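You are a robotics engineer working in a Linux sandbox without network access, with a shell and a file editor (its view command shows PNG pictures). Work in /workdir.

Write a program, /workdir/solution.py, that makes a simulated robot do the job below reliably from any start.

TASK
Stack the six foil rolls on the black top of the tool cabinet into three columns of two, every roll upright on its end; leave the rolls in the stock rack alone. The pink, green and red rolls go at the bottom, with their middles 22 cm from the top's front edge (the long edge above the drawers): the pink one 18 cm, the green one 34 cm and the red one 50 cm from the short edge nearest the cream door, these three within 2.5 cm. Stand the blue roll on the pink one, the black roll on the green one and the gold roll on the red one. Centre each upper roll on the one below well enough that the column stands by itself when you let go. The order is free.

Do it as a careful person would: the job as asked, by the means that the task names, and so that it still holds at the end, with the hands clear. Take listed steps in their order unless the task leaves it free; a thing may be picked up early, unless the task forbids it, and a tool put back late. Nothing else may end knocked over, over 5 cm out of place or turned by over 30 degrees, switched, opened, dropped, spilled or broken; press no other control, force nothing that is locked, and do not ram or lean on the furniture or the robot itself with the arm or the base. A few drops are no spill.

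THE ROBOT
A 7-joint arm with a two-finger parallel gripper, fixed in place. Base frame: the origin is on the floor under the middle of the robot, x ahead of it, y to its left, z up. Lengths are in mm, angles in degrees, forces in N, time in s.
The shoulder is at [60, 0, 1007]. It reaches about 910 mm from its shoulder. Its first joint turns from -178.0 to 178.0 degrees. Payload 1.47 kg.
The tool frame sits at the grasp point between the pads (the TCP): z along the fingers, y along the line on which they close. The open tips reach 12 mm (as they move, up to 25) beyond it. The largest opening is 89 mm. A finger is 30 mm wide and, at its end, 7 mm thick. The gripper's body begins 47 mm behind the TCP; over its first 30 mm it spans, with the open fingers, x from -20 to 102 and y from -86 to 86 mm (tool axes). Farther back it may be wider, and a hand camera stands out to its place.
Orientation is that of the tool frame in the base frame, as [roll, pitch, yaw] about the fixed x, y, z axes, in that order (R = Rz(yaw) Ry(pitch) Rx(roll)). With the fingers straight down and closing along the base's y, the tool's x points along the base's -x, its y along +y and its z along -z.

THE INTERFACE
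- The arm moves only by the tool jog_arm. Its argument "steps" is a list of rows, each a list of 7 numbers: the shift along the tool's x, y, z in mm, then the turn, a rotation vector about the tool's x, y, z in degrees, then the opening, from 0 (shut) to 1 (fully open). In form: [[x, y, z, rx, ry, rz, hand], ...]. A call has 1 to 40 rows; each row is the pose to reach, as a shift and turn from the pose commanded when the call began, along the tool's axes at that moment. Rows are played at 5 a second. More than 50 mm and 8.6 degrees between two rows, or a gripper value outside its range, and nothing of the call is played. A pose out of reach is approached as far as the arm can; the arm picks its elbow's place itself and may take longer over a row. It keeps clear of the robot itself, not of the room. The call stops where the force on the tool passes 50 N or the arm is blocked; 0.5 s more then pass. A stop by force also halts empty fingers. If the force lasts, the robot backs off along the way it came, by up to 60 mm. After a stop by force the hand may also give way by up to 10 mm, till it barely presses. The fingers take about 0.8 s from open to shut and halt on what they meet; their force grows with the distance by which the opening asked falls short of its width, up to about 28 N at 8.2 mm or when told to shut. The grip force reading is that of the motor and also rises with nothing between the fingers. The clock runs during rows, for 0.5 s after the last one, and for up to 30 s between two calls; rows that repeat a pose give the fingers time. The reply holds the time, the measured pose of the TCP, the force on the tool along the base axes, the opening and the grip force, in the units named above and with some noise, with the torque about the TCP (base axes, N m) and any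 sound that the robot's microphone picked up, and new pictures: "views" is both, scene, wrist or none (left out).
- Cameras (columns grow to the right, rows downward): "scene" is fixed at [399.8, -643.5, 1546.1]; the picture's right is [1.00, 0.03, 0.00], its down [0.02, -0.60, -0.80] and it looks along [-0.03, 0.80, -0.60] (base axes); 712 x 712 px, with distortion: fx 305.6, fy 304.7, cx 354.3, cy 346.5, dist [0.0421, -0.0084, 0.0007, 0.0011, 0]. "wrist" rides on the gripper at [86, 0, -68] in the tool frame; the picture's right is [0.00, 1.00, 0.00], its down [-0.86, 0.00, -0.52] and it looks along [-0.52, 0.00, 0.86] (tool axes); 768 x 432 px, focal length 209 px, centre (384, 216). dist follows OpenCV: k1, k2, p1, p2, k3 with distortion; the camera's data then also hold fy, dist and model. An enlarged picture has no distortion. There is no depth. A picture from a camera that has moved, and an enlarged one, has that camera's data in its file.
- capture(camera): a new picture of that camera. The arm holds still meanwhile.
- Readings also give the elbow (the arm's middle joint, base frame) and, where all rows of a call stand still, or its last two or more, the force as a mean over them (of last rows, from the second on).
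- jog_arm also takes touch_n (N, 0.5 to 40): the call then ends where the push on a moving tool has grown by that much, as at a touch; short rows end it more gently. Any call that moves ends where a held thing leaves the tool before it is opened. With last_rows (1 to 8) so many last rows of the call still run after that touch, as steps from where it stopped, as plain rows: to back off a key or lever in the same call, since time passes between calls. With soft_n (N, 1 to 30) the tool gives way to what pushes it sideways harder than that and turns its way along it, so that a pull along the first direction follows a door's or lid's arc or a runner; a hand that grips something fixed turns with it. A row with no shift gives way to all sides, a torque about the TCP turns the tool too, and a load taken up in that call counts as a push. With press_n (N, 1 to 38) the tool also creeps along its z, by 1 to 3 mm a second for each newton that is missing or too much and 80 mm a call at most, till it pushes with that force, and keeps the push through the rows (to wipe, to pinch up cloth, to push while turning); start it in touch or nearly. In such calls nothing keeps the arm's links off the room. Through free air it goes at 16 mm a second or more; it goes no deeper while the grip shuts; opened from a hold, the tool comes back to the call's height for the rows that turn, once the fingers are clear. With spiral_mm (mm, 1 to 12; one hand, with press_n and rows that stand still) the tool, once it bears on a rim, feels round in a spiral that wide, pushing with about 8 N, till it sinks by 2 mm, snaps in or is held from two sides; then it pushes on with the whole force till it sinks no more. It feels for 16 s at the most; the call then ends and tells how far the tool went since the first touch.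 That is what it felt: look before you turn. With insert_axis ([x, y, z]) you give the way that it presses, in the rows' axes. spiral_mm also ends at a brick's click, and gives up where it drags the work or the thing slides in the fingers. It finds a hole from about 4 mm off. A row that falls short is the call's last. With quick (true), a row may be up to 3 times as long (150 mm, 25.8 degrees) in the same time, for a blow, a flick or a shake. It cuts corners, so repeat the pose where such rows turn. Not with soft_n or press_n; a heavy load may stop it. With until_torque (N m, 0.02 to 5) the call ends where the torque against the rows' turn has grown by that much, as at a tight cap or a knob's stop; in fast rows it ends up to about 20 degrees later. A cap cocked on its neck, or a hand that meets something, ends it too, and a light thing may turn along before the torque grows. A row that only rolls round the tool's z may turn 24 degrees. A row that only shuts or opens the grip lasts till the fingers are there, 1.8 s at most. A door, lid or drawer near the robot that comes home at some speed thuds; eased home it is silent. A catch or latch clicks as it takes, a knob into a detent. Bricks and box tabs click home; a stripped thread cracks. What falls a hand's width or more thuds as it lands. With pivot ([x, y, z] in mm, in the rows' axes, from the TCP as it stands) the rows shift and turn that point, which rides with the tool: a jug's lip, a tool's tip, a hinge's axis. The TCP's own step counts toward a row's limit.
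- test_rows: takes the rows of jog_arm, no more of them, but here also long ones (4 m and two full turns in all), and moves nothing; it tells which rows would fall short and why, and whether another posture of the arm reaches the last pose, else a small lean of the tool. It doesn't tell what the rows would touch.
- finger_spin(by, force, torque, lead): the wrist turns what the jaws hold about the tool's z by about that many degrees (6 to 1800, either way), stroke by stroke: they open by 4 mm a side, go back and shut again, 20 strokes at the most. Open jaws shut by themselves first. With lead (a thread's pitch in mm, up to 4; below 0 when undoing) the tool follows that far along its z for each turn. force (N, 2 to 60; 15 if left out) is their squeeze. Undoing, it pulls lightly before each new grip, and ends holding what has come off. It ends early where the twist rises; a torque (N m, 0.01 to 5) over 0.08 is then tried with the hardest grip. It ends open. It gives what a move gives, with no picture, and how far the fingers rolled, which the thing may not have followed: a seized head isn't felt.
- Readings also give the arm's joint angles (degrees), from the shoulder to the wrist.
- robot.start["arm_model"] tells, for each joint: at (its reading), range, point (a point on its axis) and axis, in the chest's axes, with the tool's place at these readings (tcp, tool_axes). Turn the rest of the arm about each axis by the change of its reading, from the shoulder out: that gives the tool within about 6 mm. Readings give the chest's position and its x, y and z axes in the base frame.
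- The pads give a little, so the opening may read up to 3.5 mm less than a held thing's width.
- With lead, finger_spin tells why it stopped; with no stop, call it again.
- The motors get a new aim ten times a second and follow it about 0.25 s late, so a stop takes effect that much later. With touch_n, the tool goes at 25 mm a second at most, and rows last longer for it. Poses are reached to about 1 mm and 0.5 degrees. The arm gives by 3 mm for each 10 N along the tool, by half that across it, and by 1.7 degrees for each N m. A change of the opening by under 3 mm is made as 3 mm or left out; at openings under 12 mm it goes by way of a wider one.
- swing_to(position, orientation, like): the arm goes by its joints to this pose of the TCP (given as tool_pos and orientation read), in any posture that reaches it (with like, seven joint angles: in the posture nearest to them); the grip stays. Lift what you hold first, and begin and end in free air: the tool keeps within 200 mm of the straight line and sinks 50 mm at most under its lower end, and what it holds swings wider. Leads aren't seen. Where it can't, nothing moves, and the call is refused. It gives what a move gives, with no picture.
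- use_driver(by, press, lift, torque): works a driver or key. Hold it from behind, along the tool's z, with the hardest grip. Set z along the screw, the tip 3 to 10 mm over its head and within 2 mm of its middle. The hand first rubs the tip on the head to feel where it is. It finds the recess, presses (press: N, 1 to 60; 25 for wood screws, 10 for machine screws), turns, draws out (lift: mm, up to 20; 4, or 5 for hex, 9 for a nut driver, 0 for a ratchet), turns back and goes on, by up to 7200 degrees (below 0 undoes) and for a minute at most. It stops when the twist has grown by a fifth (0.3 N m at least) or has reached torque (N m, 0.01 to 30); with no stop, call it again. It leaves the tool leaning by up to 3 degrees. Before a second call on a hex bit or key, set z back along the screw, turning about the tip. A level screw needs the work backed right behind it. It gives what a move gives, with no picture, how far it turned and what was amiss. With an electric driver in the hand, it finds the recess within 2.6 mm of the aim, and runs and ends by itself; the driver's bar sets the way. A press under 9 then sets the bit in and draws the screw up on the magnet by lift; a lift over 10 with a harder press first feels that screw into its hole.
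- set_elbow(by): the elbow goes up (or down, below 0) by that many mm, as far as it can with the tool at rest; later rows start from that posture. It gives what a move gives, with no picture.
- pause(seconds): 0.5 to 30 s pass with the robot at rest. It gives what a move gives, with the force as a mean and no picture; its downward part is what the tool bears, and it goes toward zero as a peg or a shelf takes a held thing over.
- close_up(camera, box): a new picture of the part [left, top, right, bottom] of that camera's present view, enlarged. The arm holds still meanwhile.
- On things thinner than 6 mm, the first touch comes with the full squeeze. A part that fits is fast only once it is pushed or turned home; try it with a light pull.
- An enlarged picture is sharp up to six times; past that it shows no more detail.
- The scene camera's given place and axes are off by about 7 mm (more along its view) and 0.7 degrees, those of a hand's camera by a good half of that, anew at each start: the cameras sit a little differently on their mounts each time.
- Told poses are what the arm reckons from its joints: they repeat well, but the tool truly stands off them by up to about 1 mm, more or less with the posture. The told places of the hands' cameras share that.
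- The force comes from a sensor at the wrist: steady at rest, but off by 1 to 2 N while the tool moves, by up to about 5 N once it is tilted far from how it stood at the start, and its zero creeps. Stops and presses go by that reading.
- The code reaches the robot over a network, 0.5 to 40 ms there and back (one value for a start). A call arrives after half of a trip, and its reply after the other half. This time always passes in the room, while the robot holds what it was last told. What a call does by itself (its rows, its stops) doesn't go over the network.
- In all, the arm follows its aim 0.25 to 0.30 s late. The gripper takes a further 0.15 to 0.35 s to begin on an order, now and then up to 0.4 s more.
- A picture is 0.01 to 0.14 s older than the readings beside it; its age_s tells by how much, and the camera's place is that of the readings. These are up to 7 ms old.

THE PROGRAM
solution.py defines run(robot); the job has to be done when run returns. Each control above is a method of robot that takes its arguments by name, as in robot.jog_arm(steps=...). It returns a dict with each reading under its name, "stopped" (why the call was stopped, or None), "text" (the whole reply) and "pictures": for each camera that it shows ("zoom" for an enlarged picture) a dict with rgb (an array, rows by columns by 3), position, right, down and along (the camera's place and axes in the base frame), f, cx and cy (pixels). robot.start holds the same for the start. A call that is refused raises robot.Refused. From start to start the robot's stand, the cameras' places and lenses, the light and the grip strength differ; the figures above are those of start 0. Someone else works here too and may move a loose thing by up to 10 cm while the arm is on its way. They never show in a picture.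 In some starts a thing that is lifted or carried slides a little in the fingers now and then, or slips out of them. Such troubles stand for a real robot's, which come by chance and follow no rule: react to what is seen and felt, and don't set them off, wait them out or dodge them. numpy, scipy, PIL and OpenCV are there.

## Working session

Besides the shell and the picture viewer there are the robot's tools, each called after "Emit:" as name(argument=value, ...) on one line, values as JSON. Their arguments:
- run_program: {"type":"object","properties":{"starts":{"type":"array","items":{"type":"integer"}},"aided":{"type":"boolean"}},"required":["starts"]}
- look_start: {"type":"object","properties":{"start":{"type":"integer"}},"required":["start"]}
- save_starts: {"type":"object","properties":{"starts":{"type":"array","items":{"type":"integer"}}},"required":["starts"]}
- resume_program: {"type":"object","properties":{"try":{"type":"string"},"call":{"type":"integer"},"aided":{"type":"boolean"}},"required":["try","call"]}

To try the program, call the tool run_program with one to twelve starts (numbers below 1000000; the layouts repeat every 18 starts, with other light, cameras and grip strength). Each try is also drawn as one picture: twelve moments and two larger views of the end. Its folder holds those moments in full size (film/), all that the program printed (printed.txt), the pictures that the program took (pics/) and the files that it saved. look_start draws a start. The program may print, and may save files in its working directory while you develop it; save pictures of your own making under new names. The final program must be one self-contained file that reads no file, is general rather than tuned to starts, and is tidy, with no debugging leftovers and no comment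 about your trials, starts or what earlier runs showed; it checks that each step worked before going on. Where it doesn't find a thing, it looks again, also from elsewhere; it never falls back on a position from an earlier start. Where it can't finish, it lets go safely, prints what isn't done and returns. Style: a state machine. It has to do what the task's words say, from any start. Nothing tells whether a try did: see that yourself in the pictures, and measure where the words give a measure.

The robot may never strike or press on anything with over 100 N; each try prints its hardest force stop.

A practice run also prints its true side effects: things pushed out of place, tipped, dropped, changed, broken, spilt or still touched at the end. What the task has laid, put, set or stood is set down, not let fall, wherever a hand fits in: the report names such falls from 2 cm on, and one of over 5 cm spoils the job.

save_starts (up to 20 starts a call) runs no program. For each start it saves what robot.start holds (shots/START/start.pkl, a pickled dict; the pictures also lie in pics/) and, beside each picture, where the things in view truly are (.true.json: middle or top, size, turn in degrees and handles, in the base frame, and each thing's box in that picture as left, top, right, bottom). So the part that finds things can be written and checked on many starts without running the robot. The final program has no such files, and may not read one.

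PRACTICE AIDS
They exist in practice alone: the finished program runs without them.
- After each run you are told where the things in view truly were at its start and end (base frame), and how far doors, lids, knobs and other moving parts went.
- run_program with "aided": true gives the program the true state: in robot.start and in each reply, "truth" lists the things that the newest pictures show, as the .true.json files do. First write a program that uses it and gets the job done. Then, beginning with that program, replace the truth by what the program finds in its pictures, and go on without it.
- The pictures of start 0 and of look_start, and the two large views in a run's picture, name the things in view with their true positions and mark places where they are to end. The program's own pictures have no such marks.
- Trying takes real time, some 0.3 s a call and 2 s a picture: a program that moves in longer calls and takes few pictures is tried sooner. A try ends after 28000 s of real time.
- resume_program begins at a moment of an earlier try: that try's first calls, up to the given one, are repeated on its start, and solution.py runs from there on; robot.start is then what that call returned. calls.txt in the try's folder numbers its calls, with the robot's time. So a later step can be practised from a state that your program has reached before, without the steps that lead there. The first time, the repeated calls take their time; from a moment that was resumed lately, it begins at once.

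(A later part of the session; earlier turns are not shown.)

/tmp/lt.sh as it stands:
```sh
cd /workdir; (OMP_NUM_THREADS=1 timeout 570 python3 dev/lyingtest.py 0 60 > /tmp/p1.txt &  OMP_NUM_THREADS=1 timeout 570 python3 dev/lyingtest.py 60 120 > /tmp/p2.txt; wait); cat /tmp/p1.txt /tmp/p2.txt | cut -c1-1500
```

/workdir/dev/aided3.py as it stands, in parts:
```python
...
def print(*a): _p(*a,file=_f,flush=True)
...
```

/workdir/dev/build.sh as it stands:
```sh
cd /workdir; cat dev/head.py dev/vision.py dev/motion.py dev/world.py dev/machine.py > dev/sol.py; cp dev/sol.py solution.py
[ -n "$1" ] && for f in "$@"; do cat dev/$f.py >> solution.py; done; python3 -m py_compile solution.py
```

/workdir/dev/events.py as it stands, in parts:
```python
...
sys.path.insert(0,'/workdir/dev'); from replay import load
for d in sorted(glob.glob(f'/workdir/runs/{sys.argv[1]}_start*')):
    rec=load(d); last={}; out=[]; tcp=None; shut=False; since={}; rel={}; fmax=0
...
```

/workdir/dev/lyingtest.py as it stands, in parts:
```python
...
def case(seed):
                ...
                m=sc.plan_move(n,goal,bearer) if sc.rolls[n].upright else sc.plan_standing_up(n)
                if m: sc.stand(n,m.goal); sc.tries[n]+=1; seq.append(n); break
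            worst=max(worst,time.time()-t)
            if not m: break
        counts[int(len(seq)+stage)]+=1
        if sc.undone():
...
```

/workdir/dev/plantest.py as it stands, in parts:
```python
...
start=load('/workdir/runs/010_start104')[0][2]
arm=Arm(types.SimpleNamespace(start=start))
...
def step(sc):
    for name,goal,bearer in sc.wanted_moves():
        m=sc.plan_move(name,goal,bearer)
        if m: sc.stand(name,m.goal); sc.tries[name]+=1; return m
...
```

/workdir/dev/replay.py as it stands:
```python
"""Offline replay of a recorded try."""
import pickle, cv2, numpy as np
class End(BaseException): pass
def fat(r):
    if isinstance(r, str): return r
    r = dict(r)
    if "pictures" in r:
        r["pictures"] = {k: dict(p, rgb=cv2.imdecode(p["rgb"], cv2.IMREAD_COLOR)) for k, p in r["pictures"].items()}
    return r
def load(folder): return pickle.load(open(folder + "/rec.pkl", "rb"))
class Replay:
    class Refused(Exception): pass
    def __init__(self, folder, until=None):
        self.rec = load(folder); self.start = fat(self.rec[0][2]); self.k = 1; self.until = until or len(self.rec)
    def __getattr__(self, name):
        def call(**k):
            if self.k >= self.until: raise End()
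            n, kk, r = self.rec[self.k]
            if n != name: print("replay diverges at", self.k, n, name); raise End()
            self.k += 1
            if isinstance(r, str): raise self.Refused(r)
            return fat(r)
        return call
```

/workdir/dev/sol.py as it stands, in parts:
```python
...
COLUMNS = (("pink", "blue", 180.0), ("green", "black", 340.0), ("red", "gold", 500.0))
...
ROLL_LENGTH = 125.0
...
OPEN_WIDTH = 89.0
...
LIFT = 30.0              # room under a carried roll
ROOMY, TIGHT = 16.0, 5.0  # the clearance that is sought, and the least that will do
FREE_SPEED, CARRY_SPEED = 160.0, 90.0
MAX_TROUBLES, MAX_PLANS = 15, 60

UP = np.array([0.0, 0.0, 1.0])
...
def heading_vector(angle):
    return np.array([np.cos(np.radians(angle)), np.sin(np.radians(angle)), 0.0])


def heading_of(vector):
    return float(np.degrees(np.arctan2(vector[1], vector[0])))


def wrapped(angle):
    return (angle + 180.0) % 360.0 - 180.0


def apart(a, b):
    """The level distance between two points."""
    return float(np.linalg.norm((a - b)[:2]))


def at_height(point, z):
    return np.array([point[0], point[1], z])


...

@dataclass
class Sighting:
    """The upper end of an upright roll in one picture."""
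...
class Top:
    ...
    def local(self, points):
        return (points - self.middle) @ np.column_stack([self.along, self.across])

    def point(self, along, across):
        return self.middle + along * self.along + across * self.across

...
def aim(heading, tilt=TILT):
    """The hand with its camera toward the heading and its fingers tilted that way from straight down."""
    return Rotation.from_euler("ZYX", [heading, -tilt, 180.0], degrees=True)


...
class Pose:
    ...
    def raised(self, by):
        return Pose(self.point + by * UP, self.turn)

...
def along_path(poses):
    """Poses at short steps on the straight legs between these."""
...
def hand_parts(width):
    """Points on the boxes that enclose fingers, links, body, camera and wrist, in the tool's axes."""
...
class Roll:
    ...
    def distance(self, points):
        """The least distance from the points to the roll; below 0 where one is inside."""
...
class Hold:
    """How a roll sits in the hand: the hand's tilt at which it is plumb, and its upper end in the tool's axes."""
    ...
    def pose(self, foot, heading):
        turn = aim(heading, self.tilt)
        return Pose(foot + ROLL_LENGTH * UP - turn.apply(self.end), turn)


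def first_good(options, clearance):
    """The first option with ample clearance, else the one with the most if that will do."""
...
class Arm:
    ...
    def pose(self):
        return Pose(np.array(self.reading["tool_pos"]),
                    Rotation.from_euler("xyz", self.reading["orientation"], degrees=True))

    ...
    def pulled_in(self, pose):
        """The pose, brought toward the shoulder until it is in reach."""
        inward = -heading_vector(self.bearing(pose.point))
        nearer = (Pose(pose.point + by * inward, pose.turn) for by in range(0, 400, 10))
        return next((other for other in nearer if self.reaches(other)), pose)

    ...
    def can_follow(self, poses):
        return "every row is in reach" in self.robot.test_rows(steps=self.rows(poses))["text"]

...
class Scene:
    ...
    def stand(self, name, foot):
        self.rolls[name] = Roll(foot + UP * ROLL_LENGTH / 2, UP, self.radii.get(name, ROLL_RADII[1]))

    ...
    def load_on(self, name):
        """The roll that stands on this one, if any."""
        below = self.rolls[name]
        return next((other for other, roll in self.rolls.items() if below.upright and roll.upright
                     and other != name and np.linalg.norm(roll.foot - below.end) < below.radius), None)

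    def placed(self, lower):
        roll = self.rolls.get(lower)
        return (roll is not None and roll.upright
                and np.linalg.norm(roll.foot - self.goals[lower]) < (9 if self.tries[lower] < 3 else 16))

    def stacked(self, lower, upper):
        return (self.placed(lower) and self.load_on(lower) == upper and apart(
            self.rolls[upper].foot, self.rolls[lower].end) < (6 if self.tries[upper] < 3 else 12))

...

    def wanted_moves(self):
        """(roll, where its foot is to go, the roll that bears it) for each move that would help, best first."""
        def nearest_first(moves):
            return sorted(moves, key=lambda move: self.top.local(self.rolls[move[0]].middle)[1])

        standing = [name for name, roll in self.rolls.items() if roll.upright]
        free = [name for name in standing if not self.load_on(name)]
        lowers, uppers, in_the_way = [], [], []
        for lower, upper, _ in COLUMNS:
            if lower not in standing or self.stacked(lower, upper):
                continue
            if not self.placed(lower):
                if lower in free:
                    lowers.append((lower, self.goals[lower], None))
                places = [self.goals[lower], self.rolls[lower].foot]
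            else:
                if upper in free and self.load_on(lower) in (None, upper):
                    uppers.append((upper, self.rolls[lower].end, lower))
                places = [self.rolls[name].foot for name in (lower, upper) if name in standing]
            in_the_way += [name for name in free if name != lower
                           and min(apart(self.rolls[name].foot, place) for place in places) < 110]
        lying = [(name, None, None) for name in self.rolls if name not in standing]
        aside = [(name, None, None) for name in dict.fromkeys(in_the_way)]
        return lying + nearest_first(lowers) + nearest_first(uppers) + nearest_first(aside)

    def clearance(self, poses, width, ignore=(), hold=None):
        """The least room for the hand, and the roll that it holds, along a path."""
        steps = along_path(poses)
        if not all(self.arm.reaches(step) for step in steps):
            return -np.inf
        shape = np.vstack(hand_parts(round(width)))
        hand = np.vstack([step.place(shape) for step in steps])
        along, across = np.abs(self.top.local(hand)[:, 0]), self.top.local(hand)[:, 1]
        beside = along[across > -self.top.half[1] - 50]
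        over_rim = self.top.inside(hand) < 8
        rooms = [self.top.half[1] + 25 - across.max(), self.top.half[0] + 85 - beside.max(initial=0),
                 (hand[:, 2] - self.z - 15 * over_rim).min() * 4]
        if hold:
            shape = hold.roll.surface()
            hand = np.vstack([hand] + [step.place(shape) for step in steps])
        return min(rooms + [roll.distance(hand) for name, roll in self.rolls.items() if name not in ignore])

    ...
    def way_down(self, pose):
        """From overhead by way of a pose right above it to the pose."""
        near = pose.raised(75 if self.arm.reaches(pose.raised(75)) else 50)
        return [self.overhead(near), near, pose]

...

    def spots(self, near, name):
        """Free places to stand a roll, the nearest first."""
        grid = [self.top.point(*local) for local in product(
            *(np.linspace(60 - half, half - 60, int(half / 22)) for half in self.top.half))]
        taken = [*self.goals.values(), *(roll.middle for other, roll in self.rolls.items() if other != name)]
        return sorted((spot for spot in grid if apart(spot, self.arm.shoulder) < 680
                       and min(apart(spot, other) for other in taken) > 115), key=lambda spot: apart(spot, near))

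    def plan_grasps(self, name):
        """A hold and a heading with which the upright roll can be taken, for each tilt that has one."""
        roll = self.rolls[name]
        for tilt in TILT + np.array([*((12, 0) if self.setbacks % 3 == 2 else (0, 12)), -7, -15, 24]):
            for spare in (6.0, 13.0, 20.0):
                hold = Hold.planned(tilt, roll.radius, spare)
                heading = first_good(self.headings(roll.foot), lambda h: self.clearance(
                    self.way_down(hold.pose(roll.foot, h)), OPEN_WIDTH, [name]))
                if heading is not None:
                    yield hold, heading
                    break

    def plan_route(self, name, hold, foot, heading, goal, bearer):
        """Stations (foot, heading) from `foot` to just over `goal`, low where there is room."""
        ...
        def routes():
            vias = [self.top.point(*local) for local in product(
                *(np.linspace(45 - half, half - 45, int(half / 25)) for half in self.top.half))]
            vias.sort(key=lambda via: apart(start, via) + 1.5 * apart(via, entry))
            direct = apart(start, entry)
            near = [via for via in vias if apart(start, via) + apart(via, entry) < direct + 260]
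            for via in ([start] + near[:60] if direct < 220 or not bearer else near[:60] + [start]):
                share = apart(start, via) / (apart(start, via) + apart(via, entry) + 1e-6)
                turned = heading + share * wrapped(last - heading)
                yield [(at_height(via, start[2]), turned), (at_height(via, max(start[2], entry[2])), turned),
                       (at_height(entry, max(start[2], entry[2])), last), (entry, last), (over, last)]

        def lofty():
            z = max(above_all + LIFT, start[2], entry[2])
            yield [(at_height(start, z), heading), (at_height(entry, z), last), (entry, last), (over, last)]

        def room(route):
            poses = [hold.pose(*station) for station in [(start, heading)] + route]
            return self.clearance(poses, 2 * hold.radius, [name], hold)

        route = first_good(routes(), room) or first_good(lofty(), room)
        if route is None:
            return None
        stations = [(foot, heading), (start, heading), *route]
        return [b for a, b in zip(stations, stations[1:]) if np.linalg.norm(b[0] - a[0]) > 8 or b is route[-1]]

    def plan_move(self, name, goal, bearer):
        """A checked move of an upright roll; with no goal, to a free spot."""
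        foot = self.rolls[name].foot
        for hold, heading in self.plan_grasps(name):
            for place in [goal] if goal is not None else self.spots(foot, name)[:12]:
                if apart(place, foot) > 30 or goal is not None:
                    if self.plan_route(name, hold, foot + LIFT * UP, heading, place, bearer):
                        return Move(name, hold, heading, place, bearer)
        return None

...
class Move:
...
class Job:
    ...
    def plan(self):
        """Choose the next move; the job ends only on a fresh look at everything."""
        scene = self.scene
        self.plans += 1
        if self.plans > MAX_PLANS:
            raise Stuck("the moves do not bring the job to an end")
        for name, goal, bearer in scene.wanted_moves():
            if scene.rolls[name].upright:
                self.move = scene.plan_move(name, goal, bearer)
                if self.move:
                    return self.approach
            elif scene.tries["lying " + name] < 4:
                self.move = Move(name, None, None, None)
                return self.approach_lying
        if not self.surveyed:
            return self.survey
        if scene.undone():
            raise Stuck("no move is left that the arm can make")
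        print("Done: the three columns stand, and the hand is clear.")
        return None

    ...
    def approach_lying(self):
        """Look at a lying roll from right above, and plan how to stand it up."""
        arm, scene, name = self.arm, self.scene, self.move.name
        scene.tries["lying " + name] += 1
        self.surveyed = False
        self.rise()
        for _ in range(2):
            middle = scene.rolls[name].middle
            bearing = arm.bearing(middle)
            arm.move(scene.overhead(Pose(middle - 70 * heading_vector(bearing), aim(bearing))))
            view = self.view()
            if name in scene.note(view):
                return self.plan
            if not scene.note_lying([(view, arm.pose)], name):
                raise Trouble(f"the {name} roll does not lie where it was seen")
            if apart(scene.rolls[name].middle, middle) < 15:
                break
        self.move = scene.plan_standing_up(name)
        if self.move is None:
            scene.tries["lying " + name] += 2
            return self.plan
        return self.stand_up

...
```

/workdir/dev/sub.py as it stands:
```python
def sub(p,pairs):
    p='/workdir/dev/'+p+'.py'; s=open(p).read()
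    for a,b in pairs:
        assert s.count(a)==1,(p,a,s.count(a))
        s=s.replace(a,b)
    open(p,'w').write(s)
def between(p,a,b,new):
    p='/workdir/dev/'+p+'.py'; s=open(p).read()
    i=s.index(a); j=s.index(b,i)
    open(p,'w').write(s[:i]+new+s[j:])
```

```bash
cd /workdir && PYTHONPATH=dev python3 - <<'EOF'
from sub import *
between('world',"    def spots(self, near, name):","    def plan_grasps",'''    def spots(self, near, name):
        """Free places to stand a roll: those off the columns' places first, and of them the nearest."""
        grid = [self.top.point(*local) for local in product(
            *(np.linspace(55 - half, half - 55, int(half / 22)) for half in self.top.half))]
        others = [roll for other, roll in self.rolls.items() if other != name]
        free = [spot for spot in grid if apart(spot, self.arm.shoulder) < 680
                and all(roll.distance(spot[None] + 20 * UP) > 75 for roll in others)]
        return sorted(free, key=lambda spot: (any(apart(spot, goal) < 112 for goal in self.goals.values()),
                                              apart(spot, near)))

''')
between('world',"    def plan_move(self","@dataclass\nclass Move",'''    def plan_move(self, name, goal, bearer, keep_free=None):
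        """A checked move of an upright roll; with no goal, to a spot that is clear of the points `keep_free`."""
        roll = self.rolls[name]
        places = [goal] if goal is not None else [
            spot for spot in self.spots(roll.foot, name) if apart(spot, roll.foot) > 30 and (
                keep_free is None or Roll(spot + UP * ROLL_LENGTH / 2, UP, roll.radius).distance(keep_free) > 25)]
        for hold, heading in self.plan_grasps(name):
            for place in places[:24:2]:
                if self.plan_route(name, hold, roll.foot + LIFT * UP, heading, place, bearer):
                    return Move(name, hold, heading, place, bearer)
        return None

    def lying_grasps(self, name):
        """Poses and holds with which a lying roll could be taken near one end if no other roll were there."""
        roll = self.rolls[name]
        bearing = self.arm.bearing(roll.middle)
        axes = sorted((roll.axis, -roll.axis), key=lambda axis: -axis @ heading_vector(bearing))
        for skew, lean, axis, tilt in product((0, 20, -20), (0, 15, -15, 28, -28), axes, (45, 35, 55, 25)):
            heading = heading_of(axis) + skew
            if abs(wrapped(heading - bearing)) > 125:
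                continue
            planned = Hold.planned(tilt - 90, roll.radius, 10.0)
            depth = min(planned.depth, 30.0)
            turn = Rotation.from_rotvec(lean * heading_vector(heading), degrees=True) * aim(heading, tilt)
            for rise in (4.0, 9.0, 14.0):
                grasp = Pose(roll.middle + (depth - ROLL_LENGTH / 2) * axis + rise * UP, turn)
                if self.clearance(self.way_down(grasp), OPEN_WIDTH, self.rolls) > TIGHT:
                    end = depth * planned.axis - turn.inv().apply(rise * UP)
                    yield grasp, Hold(planned.tilt, end, roll.radius)
                    break

    def plan_standing_up(self, name):
        """The move that stands a lying roll up or, where others are in the way, one that makes room for it."""
        options = []
        for grasp, hold in self.lying_grasps(name):
            swept = hand_points(along_path(self.way_down(grasp)), OPEN_WIDTH)
            near = [other for other, roll in self.rolls.items() if other != name and roll.distance(swept) < 8]
            if all(self.rolls[other].upright for other in near):
                in_the_way = dict.fromkeys(filter(None, [*map(self.load_on, near), *near]))
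                options.append((list(in_the_way), grasp, hold, swept))
        for in_the_way, grasp, hold, swept in sorted(options, key=lambda option: len(option[0]))[:20]:
            moves = ((self.plan_move(other, None, None, swept) for other in in_the_way if not self.load_on(other))
                     if in_the_way else [self.plan_turning(name, grasp, hold)])
            move = next(filter(None, moves), None)
            if move:
                return move
        return None

    def plan_turning(self, name, grasp, hold):
        """From the grasp of a lying roll: up, across, and turned upright over a free spot."""
        width = 2 * hold.radius
        side = 1 if heading_vector(self.arm.bearing(grasp.point)) @ grasp.turn.apply([0, 1, 0]) >= 0 else -1
        spots = [spot for spot in self.spots(grasp.point, name) if apart(spot, self.arm.shoulder) < 620]
        if self.clearance([grasp, grasp.raised(100)], width, [name], hold) < 3:
            return None
        for spot, twist in product(spots[::3], (120, 95, 145)):
            heading = self.arm.bearing(spot) + side * twist
            if self.clearance(self.way_down(hold.pose(spot, heading)), OPEN_WIDTH, [name]) < 12:
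                continue
            over = hold.pose(spot + LIFT * UP, heading)
            for z in self.z + np.array([130, 190, 250, 310]):
                aloft = at_height(over.point, z)
                path = [grasp, Pose(at_height(grasp.point, z), grasp.turn), Pose(aloft, grasp.turn),
                        Pose(aloft, over.turn), over]
                if (self.clearance(path[1:], width, [name], hold) > 12
                        and self.arm.can_follow(self.way_down(grasp) + path[1:])):
                    return Move(name, hold, heading, spot, None, path)
        return None


''')
sub('world',[
('''        shape = np.vstack(hand_parts(round(width)))
        hand = np.vstack([step.place(shape) for step in steps])
''','''        hand = hand_points(steps, width)
'''),
])
sub('motion',[('''@dataclass
class Roll:''','''def hand_points(poses, width):
    shape = np.vstack(hand_parts(round(width)))
    return np.vstack([pose.place(shape) for pose in poses])


@dataclass
class Roll:''')])
sub('machine',[
('scene.tries["lying " + name] < 4:','scene.tries["lying " + name] < MAX_LOOKS:'),
('''            scene.tries["lying " + name] += 2
            return self.plan
        return self.stand_up''','''            scene.tries["lying " + name] += MAX_LOOKS // 2
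            return self.plan
        return self.stand_up if self.move.path else self.approach'''),
('"""Look at a lying roll from right above, and plan how to stand it up."""','"""Look at a lying roll from right above; then stand it up, or first make room for that."""'),
])
sub('head',[("MAX_TROUBLES, MAX_PLANS = 15, 60","MAX_TROUBLES, MAX_PLANS = 15, 80\nMAX_LOOKS = 12           # at any one roll that lies on its side")])
EOF
python3 - <<'EOF'
import sys; sys.path.insert(0,'/workdir/dev')
import numpy as np
from scipy.spatial.transform import Rotation as R
for h in (30,-30): print(h, R.from_euler("ZYX",[h,-45,180],degrees=True).apply([0,1,0]))
EOF
sed -i 's/if m: sc.stand(n,m.goal); sc.tries\[n\]+=1; seq.append(n); break/if m: sc.stand(m.name,m.goal); sc.tries[m.name]+=1; seq.append(m.name); break/' dev/lyingtest.py; sh dev/build.sh trace drop; time sh /tmp/lt.sh
```

```text
30 [ 5.00000000e-01 -8.66025404e-01  5.55111512e-17]
-30 [-5.00000000e-01 -8.66025404e-01  1.11022302e-16]
80 gold [-222.   65.] r 759 off 86 gap 36 1 | 88 pink [205. -58.] r 579 off 66 gap 55 20 | 
fails 2 [(5, 1), (7, 35), (8, 2), (9, 17), (11, 2), (13, 1), (15, 1), (22, 1)] worst cpu 10.4
real	9m30.017s
user	10m0.528s
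sys	0m28.565s
```

```bash
cd /workdir && PYTHONPATH=dev python3 - <<'EOF'
from sub import *
sub('lyingtest',[("            if not m: break\n","            if not m or time.time()-t>15: break\n"),
("        counts[int","        if len(seq)+stage>14 or time.time()-t0>15: print('slow',seed,name,'%.0f s'%(time.time()-t0),seq,flush=True)\n        counts[int"),
("seq=[]\n","seq=[]; t0=time.time()\n")])
EOF
sed -i 's/timeout 570/timeout 200/g' /tmp/lt.sh; time sh /tmp/lt.sh
```

```text
80 gold [-222.   65.] r 759 off 86 gap 36 1 | slow 88 pink 5 s ['green', 'red', 'blue', 'pink', 'green', 'red', 'pink', 'black', 'gold', 'black', 'black', 'black', 'black', 'black', 'black', 'black', 'black', 'black', 'black', 'black']
88 pink [205. -58.] r 579 off 66 gap 55 20 | slow 93 blue 5 s ['pink', 'black', 'green', 'gold', 'blue', 'green', 'pink', 'black', 'gold', 'blue']

fails 2 [(5, 1), (7, 35), (8, 2), (9, 17), (11, 2), (13, 1), (15, 1), (22, 1)] worst cpu 7.7
real	3m20.014s
user	4m3.228s
sys	0m10.020s
```

```bash
cd /workdir && PYTHONPATH=dev python3 - <<'EOF'
from sub import *
between('world',"        def lofty():","        if route is None:",'''        def room(stations):
            return self.clearance([hold.pose(*station) for station in stations], 2 * hold.radius, [name], hold)

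        route = None
        if min(room([(start, heading)]), room([(entry, last), (over, last)])) > TIGHT:
            route = first_good(routes(), lambda stations: room([(start, heading), *stations]))
        if route is None:
            z = max(above_all + LIFT, start[2], entry[2])
            lofty = [(at_height(start, z), heading), (at_height(entry, z), last), (entry, last), (over, last)]
            route = first_good([lofty], room)
''')
sub('world',[
("near[:60] if direct < 220 or not bearer else near[:60] + [start]","near[:40] if direct < 220 or not bearer else near[:40] + [start]"),
('''        options = []
        for grasp, hold in self.lying_grasps''','''        options, counts = [], Counter()
        for grasp, hold in self.lying_grasps'''),
('''            if all(self.rolls[other].upright for other in near):
                in_the_way = dict.fromkeys(filter(None, [*map(self.load_on, near), *near]))
                options.append((list(in_the_way), grasp, hold, swept))
''','''            in_the_way = tuple(dict.fromkeys(filter(None, [*map(self.load_on, near), *near])))
            counts[in_the_way] += 1
            if all(self.rolls[other].upright for other in near) and counts[in_the_way] <= (2 if near else 8):
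                options.append((in_the_way, grasp, hold, swept))
'''),
("len(option[0]))[:20]:","len(option[0]))[:14]:"),
("for place in places[:24:2]:","for place in places[:24:3]:"),
])
EOF
sh dev/build.sh trace drop; cat > /tmp/t15.py <<'EOF'
import sys; sys.path.insert(0,'/workdir/dev')
from lyingtest import *
sc,name,stage=case(int(sys.argv[1]))
print({n:sc.top.local(r.middle) for n,r in sc.rolls.items()})
for k in range(14):
    m=None
    for n,goal,bearer in sc.wanted_moves():
        t=time.time(); m=sc.plan_move(n,goal,bearer) if sc.rolls[n].upright else sc.plan_standing_up(n)
        if m: sc.stand(m.name,m.goal); sc.tries[m.name]+=1; print(m.name,sc.top.local(m.goal),m.bearer,m.hold.tilt,'%.1f'%(time.time()-t)); break
        print('  no',n,bearer,'%.1f'%(time.time()-t))
    if not m: break
EOF
python3 /tmp/t15.py 88; time sh /tmp/lt.sh
```

```text
{'pink': array([205., -58.]), 'blue': array([280., -28.]), 'green': array([-0., -6.]), 'black': array([ -70., -148.]), 'red': array([-160.,   -6.]), 'gold': array([-280.,  -28.])}
green [  40. -166.] None 35.0 0.4
red [-200. -129.] None 35.0 0.4
blue [80. 18.] None 35.0 0.5
pink [240. -92.] None -55 0.3
green [-0. -6.] None 35.0 0.0
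red [-160.   -6.] None 35.0 0.0
pink [160.  -6.] None 35.0 0.0
black [-0. -6.] green 35.0 0.0
gold [-160.   -6.] red 35.0 0.0
  no blue pink 0.6
black [-80. -92.] None 35.0 0.0
black [-0. -6.] green 35.0 0.0
  no blue pink 0.5
black [-80. -92.] None 35.0 0.0
black [-0. -6.] green 35.0 0.0
  no blue pink 0.5
black [-80. -92.] None 35.0 0.0
0 gold [-245.   18.] r 727 off 71 gap 22 1 | 
fails 1 [(5, 1), (7, 37), (8, 5), (9, 16), (11, 1)] worst cpu 1.6
80 gold [-222.   65.] r 759 off 86 gap 36 1 | slow 88 pink 5 s ['green', 'red', 'blue', 'pink', 'green', 'red', 'pink', 'black', 'gold', 'black', 'black', 'black', 'black', 'black', 'black', 'black', 'black', 'black', 'black', 'black']
88 pink [205. -58.] r 579 off 66 gap 55 20 | slow 93 blue 5 s ['pink', 'black', 'green', 'gold', 'blue', 'green', 'pink', 'black', 'gold', 'blue']

fails 2 [(5, 1), (7, 35), (8, 2), (9, 17), (11, 2), (13, 1), (15, 1), (22, 1)] worst cpu 1.8
real	0m44.211s
user	1m18.828s
sys	0m0.849s
```

```bash
cd /workdir && PYTHONPATH=dev python3 - <<'EOF'
from sub import *
between('world',"    def wanted_moves(self):","    def clearance",'''    def neighbours(self, name, place):
        """The other rolls that are close enough to a place to hinder the hand there."""
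        return [other for other, roll in self.rolls.items() if other != name and apart(roll.middle, place) < CROWDED]

    def wanted_moves(self):
        """(roll, where its foot is to go, the roll that bears it) for each move that would help, best first."""
        standing = [name for name, roll in self.rolls.items() if roll.upright]
        free = [name for name in standing if not self.load_on(name)]
        ranked = [(0, name, None, None) for name in self.rolls if name not in standing]

        def aside(rank, names):
            return [(rank, name, None, None) for name in names if name in free and self.tries[name] < 8]

        for lower, upper, _ in COLUMNS:
            if lower not in standing or self.stacked(lower, upper):
                continue
            foot, goal = self.rolls[lower].foot, self.goals[lower]
            if not self.placed(lower):
                crowd = self.neighbours(lower, goal)
                ranked += [(3 if crowd else 1, lower, goal, None)] * (lower in free) + aside(2, crowd)
            elif upper in free and self.load_on(lower) in (None, upper):
                crowd = self.neighbours(upper, self.rolls[upper].foot)
                ranked += [(4 if crowd else 5, upper, self.rolls[lower].end, lower)]
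                ranked += aside(6, [upper]) + aside(7, set(crowd) - {lower})
            ranked += aside(7, self.neighbours(lower, foot))
        ranked.sort(key=lambda move: (move[0], self.top.local(self.rolls[move[1]].middle)[1]))
        return [move[1:] for move in ranked]

''')
sub('world',[
('''        return sorted(free, key=lambda spot: (any(apart(spot, goal) < 112 for goal in self.goals.values()),
                                              apart(spot, near)))
''','''        return sorted(free, key=lambda spot: (self.crowds_a_goal(spot), apart(spot, near)))

    def crowds_a_goal(self, spot):
        return any(apart(spot, goal) < CROWDED + 6 for goal in self.goals.values())
'''),
('''        """A checked move of an upright roll; with no goal, to a spot that is clear of the points `keep_free`."""
        roll = self.rolls[name]
        places = [goal] if goal is not None else [
            spot for spot in self.spots(roll.foot, name) if apart(spot, roll.foot) > 30 and (
                keep_free is None or Roll(spot + UP * ROLL_LENGTH / 2, UP, roll.radius).distance(keep_free) > 25)]
''','''        """A checked move of an upright roll; with no goal, away from the points `keep_free` or the goals."""
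        roll = self.rolls[name]

        def out_of_the_way(spot):
            if keep_free is None:
                return apart(spot, roll.foot) > 30 and not self.crowds_a_goal(spot)
            return Roll(spot + UP * ROLL_LENGTH / 2, UP, roll.radius).distance(keep_free) > 25

        places = [goal] if goal is not None else list(filter(out_of_the_way, self.spots(roll.foot, name)))
'''),
])
sub('head',[("FREE_SPEED,","CROWDED = 100.0          # rolls closer than this, middle to middle, hinder the hand\nFREE_SPEED,")])
EOF
sh dev/build.sh trace drop; sed -i 's/ 0 60 / 0 150 /; s/ 60 120 / 150 300 /; s/timeout 200/timeout 280/g' /tmp/lt.sh; sh /tmp/lt.sh
(OMP_NUM_THREADS=1 timeout 270 python3 dev/plantest.py 0 400 > /tmp/p1.txt &  OMP_NUM_THREADS=1 timeout 270 python3 dev/plantest.py 400 800 > /tmp/p2.txt; wait); cat /tmp/p1.txt /tmp/p2.txt | cut -c1-200
```

```text
0 gold [-245.   18.] r 727 off 71 gap 22 1 | 80 gold [-222.   65.] r 759 off 86 gap 36 1 | slow 93 blue 5 s ['pink', 'black', 'green', 'gold', 'blue', 'green', 'pink', 'black', 'gold', 'blue']

fails 2 [(5, 2), (7, 89), (8, 8), (9, 45), (11, 3), (13, 2), (15, 1)] worst cpu 1.8
slow 204 gold 8 s ['black', 'green', 'red', 'green', 'green', 'green', 'green', 'green', 'green', 'green', 'green', 'green', 'green', 'green', 'green', 'green', 'green', 'green', 'green', 'green']
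204 gold [-244.   44.] r 749 off 81 gap 73 20 | slow 271 blue 12 s ['pink', 'pink', 'pink', 'pink', 'pink', 'pink', 'pink', 'pink', 'pink', 'pink', 'pink', 'pink', 'pink', 'pink', 'pink', 'pink', 'pink', 'pink', 'pink', 'pink']
271 blue [209.  65.] r 714 off 74 gap 23 20 | 
fails 2 [(7, 94), (8, 5), (9, 42), (10, 1), (11, 4), (13, 2), (24, 1), (25, 1)] worst cpu 1.0
fails 0 [(np.int64(6), 319), (np.int64(7), 81)] worst cpu 0.6
453 stage 4 gold [-218.  -34.] ['blue'] gap 7
635 stage 4 gold [-217.  -26.] ['blue'] gap 3
fails 2 [(np.int64(5), 2), (np.int64(6), 316), (np.int64(7), 82)] worst cpu 1.4
```

```bash
cd /workdir && PYTHONPATH=dev python3 - <<'EOF'
from sub import *
sub('world',[
('''        if self.clearance([grasp, grasp.raised(100)], width, [name], hold) < 3:
            return None
        for spot, twist in product(spots[::3], (120, 95, 145)):''','''        for spot, twist in product(spots[::3], (120, 95, 145)):'''),
('''                aloft = at_height(over.point, z)
                path = [grasp, Pose(at_height(grasp.point, z), grasp.turn), Pose(aloft, grasp.turn),
                        Pose(aloft, over.turn), over]
                if (self.clearance(path[1:], width, [name], hold) > 12
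''','''                aloft = at_height(over.point, z)
                path = [grasp, grasp.raised(40), self.arm.pulled_in(Pose(at_height(grasp.point, z), grasp.turn)),
                        Pose(aloft, grasp.turn), Pose(aloft, over.turn), over]
                if (self.clearance(path[2:], width, [name], hold) > 12
                        and self.clearance(path[1:3], width, [name], hold) > 3
'''),
])
EOF
sh dev/build.sh trace drop; sh /tmp/lt.sh | cut -c1-300
```

```text
80 gold [-222.   65.] r 759 off 86 gap 36 1 | 
fails 1 [(5, 1), (7, 91), (8, 8), (9, 47), (11, 3)] worst cpu 4.2

fails 0 [(7, 94), (8, 5), (9, 45), (11, 5), (13, 1)] worst cpu 8.0
```

Emit:
run_program(starts=[123,125,126,127,128,129,130,131], aided=true)

```text
start 123: the program ran to its end; ended at 229 s after 167 calls; force stops 0; side effects: stock foil was dropped, not set down; picture: runs/012_start123/film.png
truly, at the start (base frame, mm): pink foil roll middle [537.0, 212.0, 1022.0], turned 45.0 degrees; tool cabinet top top [472.0, 472.0, 960.0], turned -45.0 degrees; blue foil roll middle [651.0, 255.0, 1022.0], turned 45.0 degrees; green foil roll middle [417.0, 318.0, 1022.0], turned 45.0 degrees; black foil roll middle [318.0, 417.0, 1022.0], turned 45.0 degrees; red foil roll middle [212.0, 537.0, 1022.0], turned 45.0 degrees; gold foil roll middle [255.0, 651.0, 1022.0], turned 45.0 degrees
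truly, at the end (base frame, mm): pink foil roll middle [585.0, 352.0, 1022.0], turned 54.0 degrees; tool cabinet top top [472.0, 472.0, 960.0], turned -45.0 degrees; blue foil roll middle [586.0, 352.0, 1147.0], turned 55.0 degrees; green foil roll middle [471.0, 466.0, 1022.0], turned 52.0 degrees; black foil roll middle [471.0, 466.0, 1147.0], turned 34.0 degrees; red foil roll middle [359.0, 578.0, 1022.0], turned 34.0 degrees; gold foil roll middle [290.0, 628.0, 1027.0], turned 38.0 degrees
truly, parts that move: top tool cabinet drawer slides from 0 (shut) to 375 (open) mm: 0 at the start, 0 to 0 on the way, 0 at the end; second tool cabinet drawer slides from 0 (shut) to 375 (open) mm: 0 at the start, 0 to 0 on the way, 0 at the end; third tool cabinet drawer slides from 0 (shut) to 375 (open) mm: 0 at the start, 0 to 0 on the way, 0 at the end
Trouble in carry: the roll has left the tool
Stopped, since no move is left that the arm can make. Not done: the gold roll is not centred on the red one.

start 125: the program ran to its end; ended at 316 s after 214 calls; force stops 0; side effects: none; picture: runs/012_start125/film.png
truly, at the start (base frame, mm): pink foil roll middle [608.0, 71.0, 1022.0], turned 45.0 degrees; tool cabinet top top [543.0, 331.0, 960.0], turned -45.0 degrees; blue foil roll middle [721.0, 113.0, 1022.0], turned 45.0 degrees; green foil roll middle [488.0, 177.0, 1022.0], turned 45.0 degrees; black foil roll middle [389.0, 276.0, 1022.0], turned 45.0 degrees; red foil roll middle [283.0, 396.0, 1022.0], turned 45.0 degrees; gold foil roll middle [325.0, 509.0, 1022.0], turned 45.0 degrees
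truly, at the end (base frame, mm): pink foil roll middle [654.0, 212.0, 1022.0], turned 58.0 degrees; tool cabinet top top [543.0, 331.0, 960.0], turned -45.0 degrees; blue foil roll middle [654.0, 212.0, 1147.0], turned 25.0 degrees; green foil roll middle [543.0, 327.0, 1022.0], turned 59.0 degrees; black foil roll middle [543.0, 327.0, 1147.0], turned 139.0 degrees; red foil roll middle [427.0, 439.0, 1022.0], turned 35.0 degrees; gold foil roll middle [428.0, 440.0, 1147.0], turned 42.0 degrees
truly, parts that move: top tool cabinet drawer slides from 0 (shut) to 375 (open) mm: 0 at the start, 0 to 0 on the way, 0 at the end; second tool cabinet drawer slides from 0 (shut) to 375 (open) mm: 0 at the start, 0 to 0 on the way, 0 at the end; third tool cabinet drawer slides from 0 (shut) to 375 (open) mm: 0 at the start, 0 to 0 on the way, 0 at the end; fourth tool cabinet drawer slides from 0 (shut) to 375 (open) mm: 0 at the start, 0 to 0 on the way, 0 at the end
Trouble in carry: the roll has left the tool
The black roll lies on its side.
Done: the three columns stand, and the hand is clear.

start 126: the program ran to its end; ended at 239 s after 182 calls; force stops 0; side effects: none; picture: runs/012_start126/film.png
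truly, at the start (base frame, mm): pink foil roll middle [502.0, 247.0, 1022.0], turned 45.0 degrees; tool cabinet top top [437.0, 508.0, 960.0], turned -45.0 degrees; blue foil roll middle [615.0, 290.0, 1022.0], turned 45.0 degrees; green foil roll middle [382.0, 354.0, 1022.0], turned 45.0 degrees; black foil roll middle [283.0, 453.0, 1022.0], turned 45.0 degrees; red foil roll middle [177.0, 573.0, 1022.0], turned 45.0 degrees; gold foil roll middle [219.0, 686.0, 1022.0], turned 45.0 degrees
truly, at the end (base frame, mm): pink foil roll middle [547.0, 389.0, 1022.0], turned 55.0 degrees; blue foil roll middle [547.0, 389.0, 1147.0], turned 57.0 degrees; green foil roll middle [433.0, 503.0, 1022.0], turned 48.0 degrees; black foil roll middle [434.0, 503.0, 1147.0], turned 35.0 degrees; red foil roll middle [320.0, 615.0, 1022.0], turned 34.0 degrees; gold foil roll middle [320.0, 616.0, 1147.0], turned 15.0 degrees
truly, parts that move: top tool cabinet drawer slides from 0 (shut) to 375 (open) mm: 0 at the start, 0 to 0 on the way, 0 at the end
Trouble in carry: the roll has left the tool
Done: the three columns stand, and the hand is clear.

start 127: the program ran to its end; ended at 219 s after 160 calls; force stops 0; side effects: stock foil on the floor; stock foil was dropped, not set down; picture: runs/012_start127/film.png
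truly, at the start (base frame, mm): pink foil roll middle [502.0, 177.0, 1022.0], turned 45.0 degrees; tool cabinet top top [437.0, 437.0, 960.0], turned -45.0 degrees; blue foil roll middle [615.0, 219.0, 1022.0], turned 45.0 degrees; green foil roll middle [382.0, 283.0, 1022.0], turned 45.0 degrees; black foil roll middle [283.0, 382.0, 1022.0], turned 45.0 degrees; red foil roll middle [177.0, 502.0, 1022.0], turned 45.0 degrees; gold foil roll middle [219.0, 615.0, 1022.0], turned 45.0 degrees
truly, at the end (base frame, mm): pink foil roll middle [548.0, 320.0, 1022.0], turned 51.0 degrees; tool cabinet top top [437.0, 437.0, 960.0], turned -45.0 degrees; green foil roll middle [434.0, 431.0, 1022.0], turned 56.0 degrees; black foil roll middle [434.0, 432.0, 1147.0], turned 34.0 degrees; red foil roll middle [321.0, 545.0, 1022.0], turned 33.0 degrees; gold foil roll middle [321.0, 546.0, 1147.0], turned 50.0 degrees
truly, parts that move: top tool cabinet drawer slides from 0 (shut) to 375 (open) mm: 0 at the start, 0 to 0 on the way, 0 at the end
Trouble in carry: the roll has left the tool
The blue roll is not to be seen.
Stopped, since no move is left that the arm can make. Not done: the blue roll is not centred on the pink one.

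start 128: the program ran to its end; ended at 708 s after 412 calls; force stops 0; side effects: none; picture: runs/012_start128/film.png
truly, at the start (base frame, mm): pink foil roll middle [537.0, 212.0, 1022.0], turned 45.0 degrees; tool cabinet top top [472.0, 472.0, 960.0], turned -45.0 degrees; blue foil roll middle [651.0, 254.0, 1022.0], turned 45.0 degrees; green foil roll middle [417.0, 318.0, 1022.0], turned 45.0 degrees; black foil roll middle [318.0, 417.0, 1022.0], turned 45.0 degrees; red foil roll middle [212.0, 537.0, 1022.0], turned 45.0 degrees; gold foil roll middle [255.0, 650.0, 1022.0], turned 45.0 degrees
truly, at the end (base frame, mm): pink foil roll middle [580.0, 353.0, 1022.0], turned 54.0 degrees; blue foil roll middle [576.0, 351.0, 1147.0], turned 34.0 degrees; green foil roll middle [469.0, 468.0, 1022.0], turned 52.0 degrees; black foil roll middle [465.0, 351.0, 1022.0], turned 26.0 degrees; red foil roll middle [297.0, 466.0, 1022.0], turned 61.0 degrees; gold foil roll middle [469.0, 244.0, 1022.0], turned 135.0 degrees; top tool cabinet drawer middle [403.0, 402.0, 872.0], slid to 0.0 (shut 0.0, open 375.0)
truly, parts that move: top tool cabinet drawer slides from 0 (shut) to 375 (open) mm: 0 at the start, 0 to 0 on the way, 0 at the end
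Trouble in carry: the roll has left the tool
The gold roll lies on its side.
The pink roll lies on its side.
The blue roll lies on its side.
The gold roll lies on its side.
The pink roll lies on its side.
The blue roll lies on its side.
Trouble in approach_lying: the pink roll does not lie where it was seen
The pink roll lies on its side.
The blue roll lies on its side.
Trouble in approach_lying: the pink roll does not lie where it was seen
The pink roll lies on its side.
The blue roll lies on its side.
Trouble in approach_lying: the pink roll does not lie where it was seen
The pink roll lies on its side.
The blue roll lies on its side.
Trouble in approach_lying: the pink roll does not lie where it was seen
The pink roll lies on its side.
The blue roll lies on its side.
Trouble in approach_lying: the pink roll does not lie where it was seen
The pink roll lies on its side.
The blue roll lies on its side.
Trouble in approach_lying: the pink roll does not lie where it was seen
The pink roll lies on its side.
The blue roll lies on its side.
Trouble in approach_lying: the pink roll does not lie where it was seen
The pink roll lies on its side.
The blue roll lies on its side.
Trouble in approach_lying: the pink roll does not lie where it was seen
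The pink roll lies on its side.
The blue roll lies on its side.
Trouble in approach_lying: the pink roll does not lie where it was seen
The pink roll lies on its side.
The blue roll lies on its side.
Trouble in approach_lying: the pink roll does not lie where it was seen
The pink roll lies on its side.
The blue roll lies on its side.
Trouble in approach_lying: the pink roll does not lie where it was seen
The pink roll lies on its side.
The blue roll lies on its side.
Trouble in approach_lying: the pink roll does not lie where it was seen
The pink roll lies on its side.
The blue roll lies on its side.
Trouble in approach_lying: the arm did not get there (None)
Trouble in survey: the arm did not get there (None)
The pink roll lies on its side.
The blue roll lies on its side.
Trouble in approach_lying: the blue roll does not lie where it was seen
Stopped, since too many steps have failed. Not done: the pink roll is not in its place; the red roll is not in its place; the blue roll is not centred on the pink one; the black roll is not centred on the green one; the gold roll is not centred on the red one.

start 129: the program ran to its end; ended at 632 s after 393 calls; force stops 0; side effects: stock foil on the floor; stock foil was dropped, not set down; picture: runs/012_start129/film.png
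truly, at the start (base frame, mm): pink foil roll middle [608.0, 71.0, 1022.0], turned 45.0 degrees; tool cabinet top top [543.0, 331.0, 960.0], turned -45.0 degrees; blue foil roll middle [721.0, 113.0, 1022.0], turned 45.0 degrees; green foil roll middle [488.0, 177.0, 1022.0], turned 45.0 degrees; black foil roll middle [389.0, 276.0, 1022.0], turned 45.0 degrees; red foil roll middle [283.0, 396.0, 1022.0], turned 45.0 degrees; gold foil roll middle [325.0, 509.0, 1022.0], turned 45.0 degrees
truly, at the end (base frame, mm): pink foil roll middle [655.0, 214.0, 1022.0], turned 58.0 degrees; tool cabinet top top [543.0, 331.0, 960.0], turned -45.0 degrees; green foil roll middle [540.0, 326.0, 1022.0], turned 53.0 degrees; black foil roll middle [540.0, 326.0, 1147.0], turned 19.0 degrees; red foil roll middle [427.0, 440.0, 1022.0], turned 35.0 degrees; gold foil roll middle [428.0, 441.0, 1147.0], turned 43.0 degrees
truly, parts that move: top tool cabinet drawer slides from 0 (shut) to 375 (open) mm: 0 at the start, 0 to 0 on the way, 0 at the end
Trouble in carry: the roll has left the tool
The blue roll is not to be seen.
The green roll lies on its side.
Trouble in approach_lying: the green roll does not lie where it was seen
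The blue roll is not to be seen.
The green roll lies on its side.
Trouble in approach_lying: the green roll does not lie where it was seen
The blue roll is not to be seen.
The green roll lies on its side.
Trouble in approach_lying: the green roll does not lie where it was seen
The blue roll is not to be seen.
The green roll lies on its side.
Trouble in approach_lying: the green roll does not lie where it was seen
The blue roll is not to be seen.
The green roll lies on its side.
The black roll lies on its side.
Trouble in approach_lying: the green roll does not lie where it was seen
The blue roll is not to be seen.
The green roll lies on its side.
Trouble in approach_lying: the green roll does not lie where it was seen
The blue roll is not to be seen.
The green roll lies on its side.
Trouble in approach_lying: the green roll does not lie where it was seen
The blue roll is not to be seen.
The green roll lies on its side.
The black roll lies on its side.
Trouble in approach_lying: the green roll does not lie where it was seen
The blue roll is not to be seen.
The green roll lies on its side.
The black roll lies on its side.
Trouble in approach_lying: the green roll does not lie where it was seen
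The blue roll is not to be seen.
The green roll lies on its side.
The black roll lies on its side.
Trouble in approach_lying: the green roll does not lie where it was seen
The blue roll is not to be seen.
The green roll lies on its side.
Trouble in approach_lying: the green roll does not lie where it was seen
The blue roll is not to be seen.
The green roll lies on its side.
Trouble in approach_lying: the green roll does not lie where it was seen
The blue roll is not to be seen.
The green roll lies on its side.
The black roll lies on its side.
Trouble in approach_lying: the arm did not get there (None)
The blue roll is not to be seen.
The green roll lies on its side.
The black roll lies on its side.
The blue roll is not to be seen.
The blue roll is not to be seen.
Stopped, since no move is left that the arm can make. Not done: the blue roll is not centred on the pink one.

start 130: the program ran to its end; ended at 307 s after 218 calls; force stops 0; side effects: none; picture: runs/012_start130/film.png
truly, at the start (base frame, mm): pink foil roll middle [502.0, 247.0, 1022.0], turned 45.0 degrees; tool cabinet top top [437.0, 508.0, 960.0], turned -45.0 degrees; blue foil roll middle [615.0, 290.0, 1022.0], turned 45.0 degrees; green foil roll middle [382.0, 353.0, 1022.0], turned 45.0 degrees; black foil roll middle [283.0, 452.0, 1022.0], turned 45.0 degrees; red foil roll middle [177.0, 573.0, 1022.0], turned 45.0 degrees; gold foil roll middle [219.0, 686.0, 1022.0], turned 45.0 degrees
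truly, at the end (base frame, mm): pink foil roll middle [548.0, 389.0, 1022.0], turned 34.0 degrees; tool cabinet top top [437.0, 508.0, 960.0], turned -45.0 degrees; blue foil roll middle [549.0, 390.0, 1147.0], turned -65.0 degrees; green foil roll middle [434.0, 501.0, 1022.0], turned 51.0 degrees; black foil roll middle [434.0, 502.0, 1147.0], turned 35.0 degrees; red foil roll middle [321.0, 615.0, 1022.0], turned 33.0 degrees; gold foil roll middle [321.0, 616.0, 1147.0], turned 16.0 degrees
truly, parts that move: top tool cabinet drawer slides from 0 (shut) to 375 (open) mm: 0 at the start, 0 to 0 on the way, 0 at the end; second tool cabinet drawer slides from 0 (shut) to 375 (open) mm: 0 at the start, 0 to 0 on the way, 0 at the end; third tool cabinet drawer slides from 0 (shut) to 375 (open) mm: 0 at the start, 0 to 0 on the way, 0 at the end; fourth tool cabinet drawer slides from 0 (shut) to 375 (open) mm: 0 at the start, 0 to 0 on the way, 0 at the end
Trouble in approach: the pink roll is not where it was
Trouble in carry: the roll has left the tool
The blue roll lies on its side.
Done: the three columns stand, and the hand is clear.

start 131: the program ran to its end; ended at 305 s after 207 calls; force stops 0; side effects: none; picture: runs/012_start131/film.png
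truly, at the start (base frame, mm): pink foil roll middle [502.0, 177.0, 1022.0], turned 45.0 degrees; tool cabinet top top [437.0, 437.0, 960.0], turned -45.0 degrees; blue foil roll middle [615.0, 219.0, 1022.0], turned 45.0 degrees; green foil roll middle [382.0, 283.0, 1022.0], turned 45.0 degrees; black foil roll middle [283.0, 382.0, 1022.0], turned 45.0 degrees; red foil roll middle [177.0, 502.0, 1022.0], turned 45.0 degrees; gold foil roll middle [219.0, 615.0, 1022.0], turned 45.0 degrees
truly, at the end (base frame, mm): pink foil roll middle [548.0, 317.0, 1022.0], turned 56.0 degrees; blue foil roll middle [548.0, 317.0, 1147.0], turned 71.0 degrees; green foil roll middle [435.0, 430.0, 1022.0], turned 53.0 degrees; black foil roll middle [436.0, 430.0, 1147.0], turned 34.0 degrees; red foil roll middle [321.0, 544.0, 1022.0], turned 32.0 degrees; gold foil roll middle [321.0, 545.0, 1147.0], turned 53.0 degrees
truly, parts that move: top tool cabinet drawer slides from 0 (shut) to 375 (open) mm: 0 at the start, 0 to 0 on the way, 0 at the end
Trouble in carry: the roll has left the tool
The blue roll lies on its side.
Done: the three columns stand, and the hand is clear.
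```

```bash
cd /workdir && python3 dev/events.py 012 | cut -c1-250; for s in 128 129; do grep -A5 hook runs/012_start$s/trace.txt | cut -c1-150;  done; grep -B3 -A3 "not where" runs/012_start130/trace.txt | cut -c1-150; grep -h -B2 "did not get" runs/012_start12[89]/trace.txt | cut -c1-130; cat > dev/show.py <<'EOF'
import sys; sys.path.insert(0,'/workdir/dev')
from replay import *
from PIL import Image
ims=[]
for a in sys.argv[1:]:
    d,ks=a.split(':'); rec=load('/workdir/runs/'+d)
    for k in ks.split(','):
        k=int(k)
        while rec[k][0]!='capture': k+=1
        im=fat(rec[k][2])['pictures']['wrist']['rgb'].copy(); cv2.putText(im,f'{d[-3:]} #{k}',(5,20),0,.6,(255,0,0),2); ims.append(im)
ims+=[ims[0]*0]*(len(ims)%2)
Image.fromarray(np.vstack([np.hstack(ims[i:i+2]) for i in range(0,len(ims),2)])).save('/tmp/m.png')
EOF
```

```text
012_start123 F 5 
012_start125 F 4 #98 green foil roll moved [3. 2. 0.]; #99 black foil roll moved [ -3. -45.  -1.]; #123 black slid 19 tilt 132
012_start126 F 4 
012_start127 F 4 
012_start128 F 13 #103 black slid 3 tilt 2; #147 red foil roll moved [ 26. -24.   0.]; #148 gold foil roll moved [22. 28.  0.]; #216 gold slid 15 tilt 70; #217 gold slid 6 tilt 60; #219 gold slid 8 tilt 28; #220 gold slid -11 tilt 28; #248 gold slid 
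012_start129 F 11 #274 black foil roll moved [ 4. -6.  1.]; #276 green foil roll moved [-1.  5. -2.]; #276 black foil roll moved [-9.  7. -2.]; #284 black foil roll moved [ 6. -8.  4.]; #286 green foil roll moved [10.  0.  0.]; #286 black foil roll m
012_start130 F 5 #132 blue foil roll moved [-2. -6.  0.]; #153 blue slid 33 tilt 0
012_start131 F 4 #149 blue foil roll moved [-70. -36.  -6.]; #167 blue slid 12 tilt 108; #170 blue slid 15 tilt 162
hook: dropped gold [ 255.7  651.5 1180.1] 0.0
  !! Trouble('the roll has left the tool')
#149 carry 202.1 cpu 0.3 [ 255.7  651.5 1180.1] w 0.0 gold tilt 35.0 depth 29.1 [ 16.1   0.3 -24.3] h -20 [ 357.2  581.2 1086.2]
#152 recover 206.8 cpu 0.0 [ 247.1  622.7 1271. ] w 88.9 gold tilt 35.0 depth 29.1 [ 16.1   0.3 -24.3] h -20 [ 357.2  581.2 1086.2]
     note#153 red [ 357.2  581.2 1023.7] -> [ 383.7  557.1 1023.7] true [ 382.  557. 1022.]
#160 survey 219.2 cpu 3.9 [ 433.1  427.7 1351.6] w 88.9
hook: dropped blue [ 721.9  113.5 1188.6] 0.0
  !! Trouble('the roll has left the tool')
#131 carry 175.9 cpu 0.3 [ 721.9  113.5 1188.6] w 0.0 blue tilt 35.0 depth 29.6 [ 16.8  -0.7 -24.3] h 30 [ 655.1  214.2 1085.8]
#134 recover 180.9 cpu 0.0 [ 683.1  106.8 1270.9] w 88.8 blue tilt 35.0 depth 29.6 [ 16.8  -0.7 -24.3] h 30 [ 655.1  214.2 1085.8]
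     note#141 black [ 541.5  327.6 1148.3] -> [ 456.7  411.3 1023.3] true [ 542.  327. 1147.]
#142 survey 193.2 cpu 5.2 [ 516.8  301.9 1349.7] w 88.8
     note#39 pink [ 502.1  248.  1023.9] -> [ 176.5  572.7 1023.9] true [ 502.  247. 1022.]
#40 set_down 54.6 cpu 0.4 [ 433.7  500.9 1132.9] w 89.0 green tilt 35.0 depth 27.1 [ 15.3  -0.3 -22.3] h 0 [433.3 501.6 961.4]
#40 plan 54.6 cpu 0.0 [ 433.7  500.9 1132.9] w 89.0 pink tilt 35.0 depth 25.9 [ 14.9   0.  -21.2] h 0 [546.5 388.6 961.4]
  !! Trouble('the pink roll is not where it was')
#45 approach 61.2 cpu 0.7 [ 176.2  573.1 1135.2] w 89.0 pink tilt 35.0 depth 25.9 [ 14.9   0.  -21.2] h 0 [546.5 388.6 961.4]
#48 recover 65.0 cpu 0.0 [ 176.1  572.7 1215.8] w 89.0 pink tilt 35.0 depth 25.9 [ 14.9   0.  -21.2] h 0 [546.5 388.6 961.4]
     note#49 pink [ 176.5  572.7 1023.9] -> [ 502.1  247.9 1023.9] true [ 502.  247. 1022.]
    [ 0.1 -0.2 -0.   0.3  0.1 -4.1] [474.1 471.5 961.2] [334.9 221.1] {'green': (array([ 470.3,  468.2, 1023.7]), 31.0), 'black': 
#398 plan 675.2 cpu 0.0 [ 433.1  427.6 1351.7] w 88.9
  !! Trouble('the arm did not get there (None)')
#399 approach_lying 683.0 cpu 0.0 [ 641.4  329.8 1229.4] w 89.2
#400 recover 684.0 cpu 0.0 [ 641.4  329.8 1229.4] w 89.2
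  !! Trouble('the arm did not get there (None)')
--
    [-0.1  0.1 -0.3  0.2 -1.   4.7] [544.6 330.  960.8] [334.3 220.6] {'pink': (array([ 655.6,  214. , 1023.3]), 35.5), 'red': (ar
#274 plan 435.8 cpu 0.0 [ 516.8  302.3 1349.8] w 88.8
  !! Trouble('the arm did not get there (None)')
```

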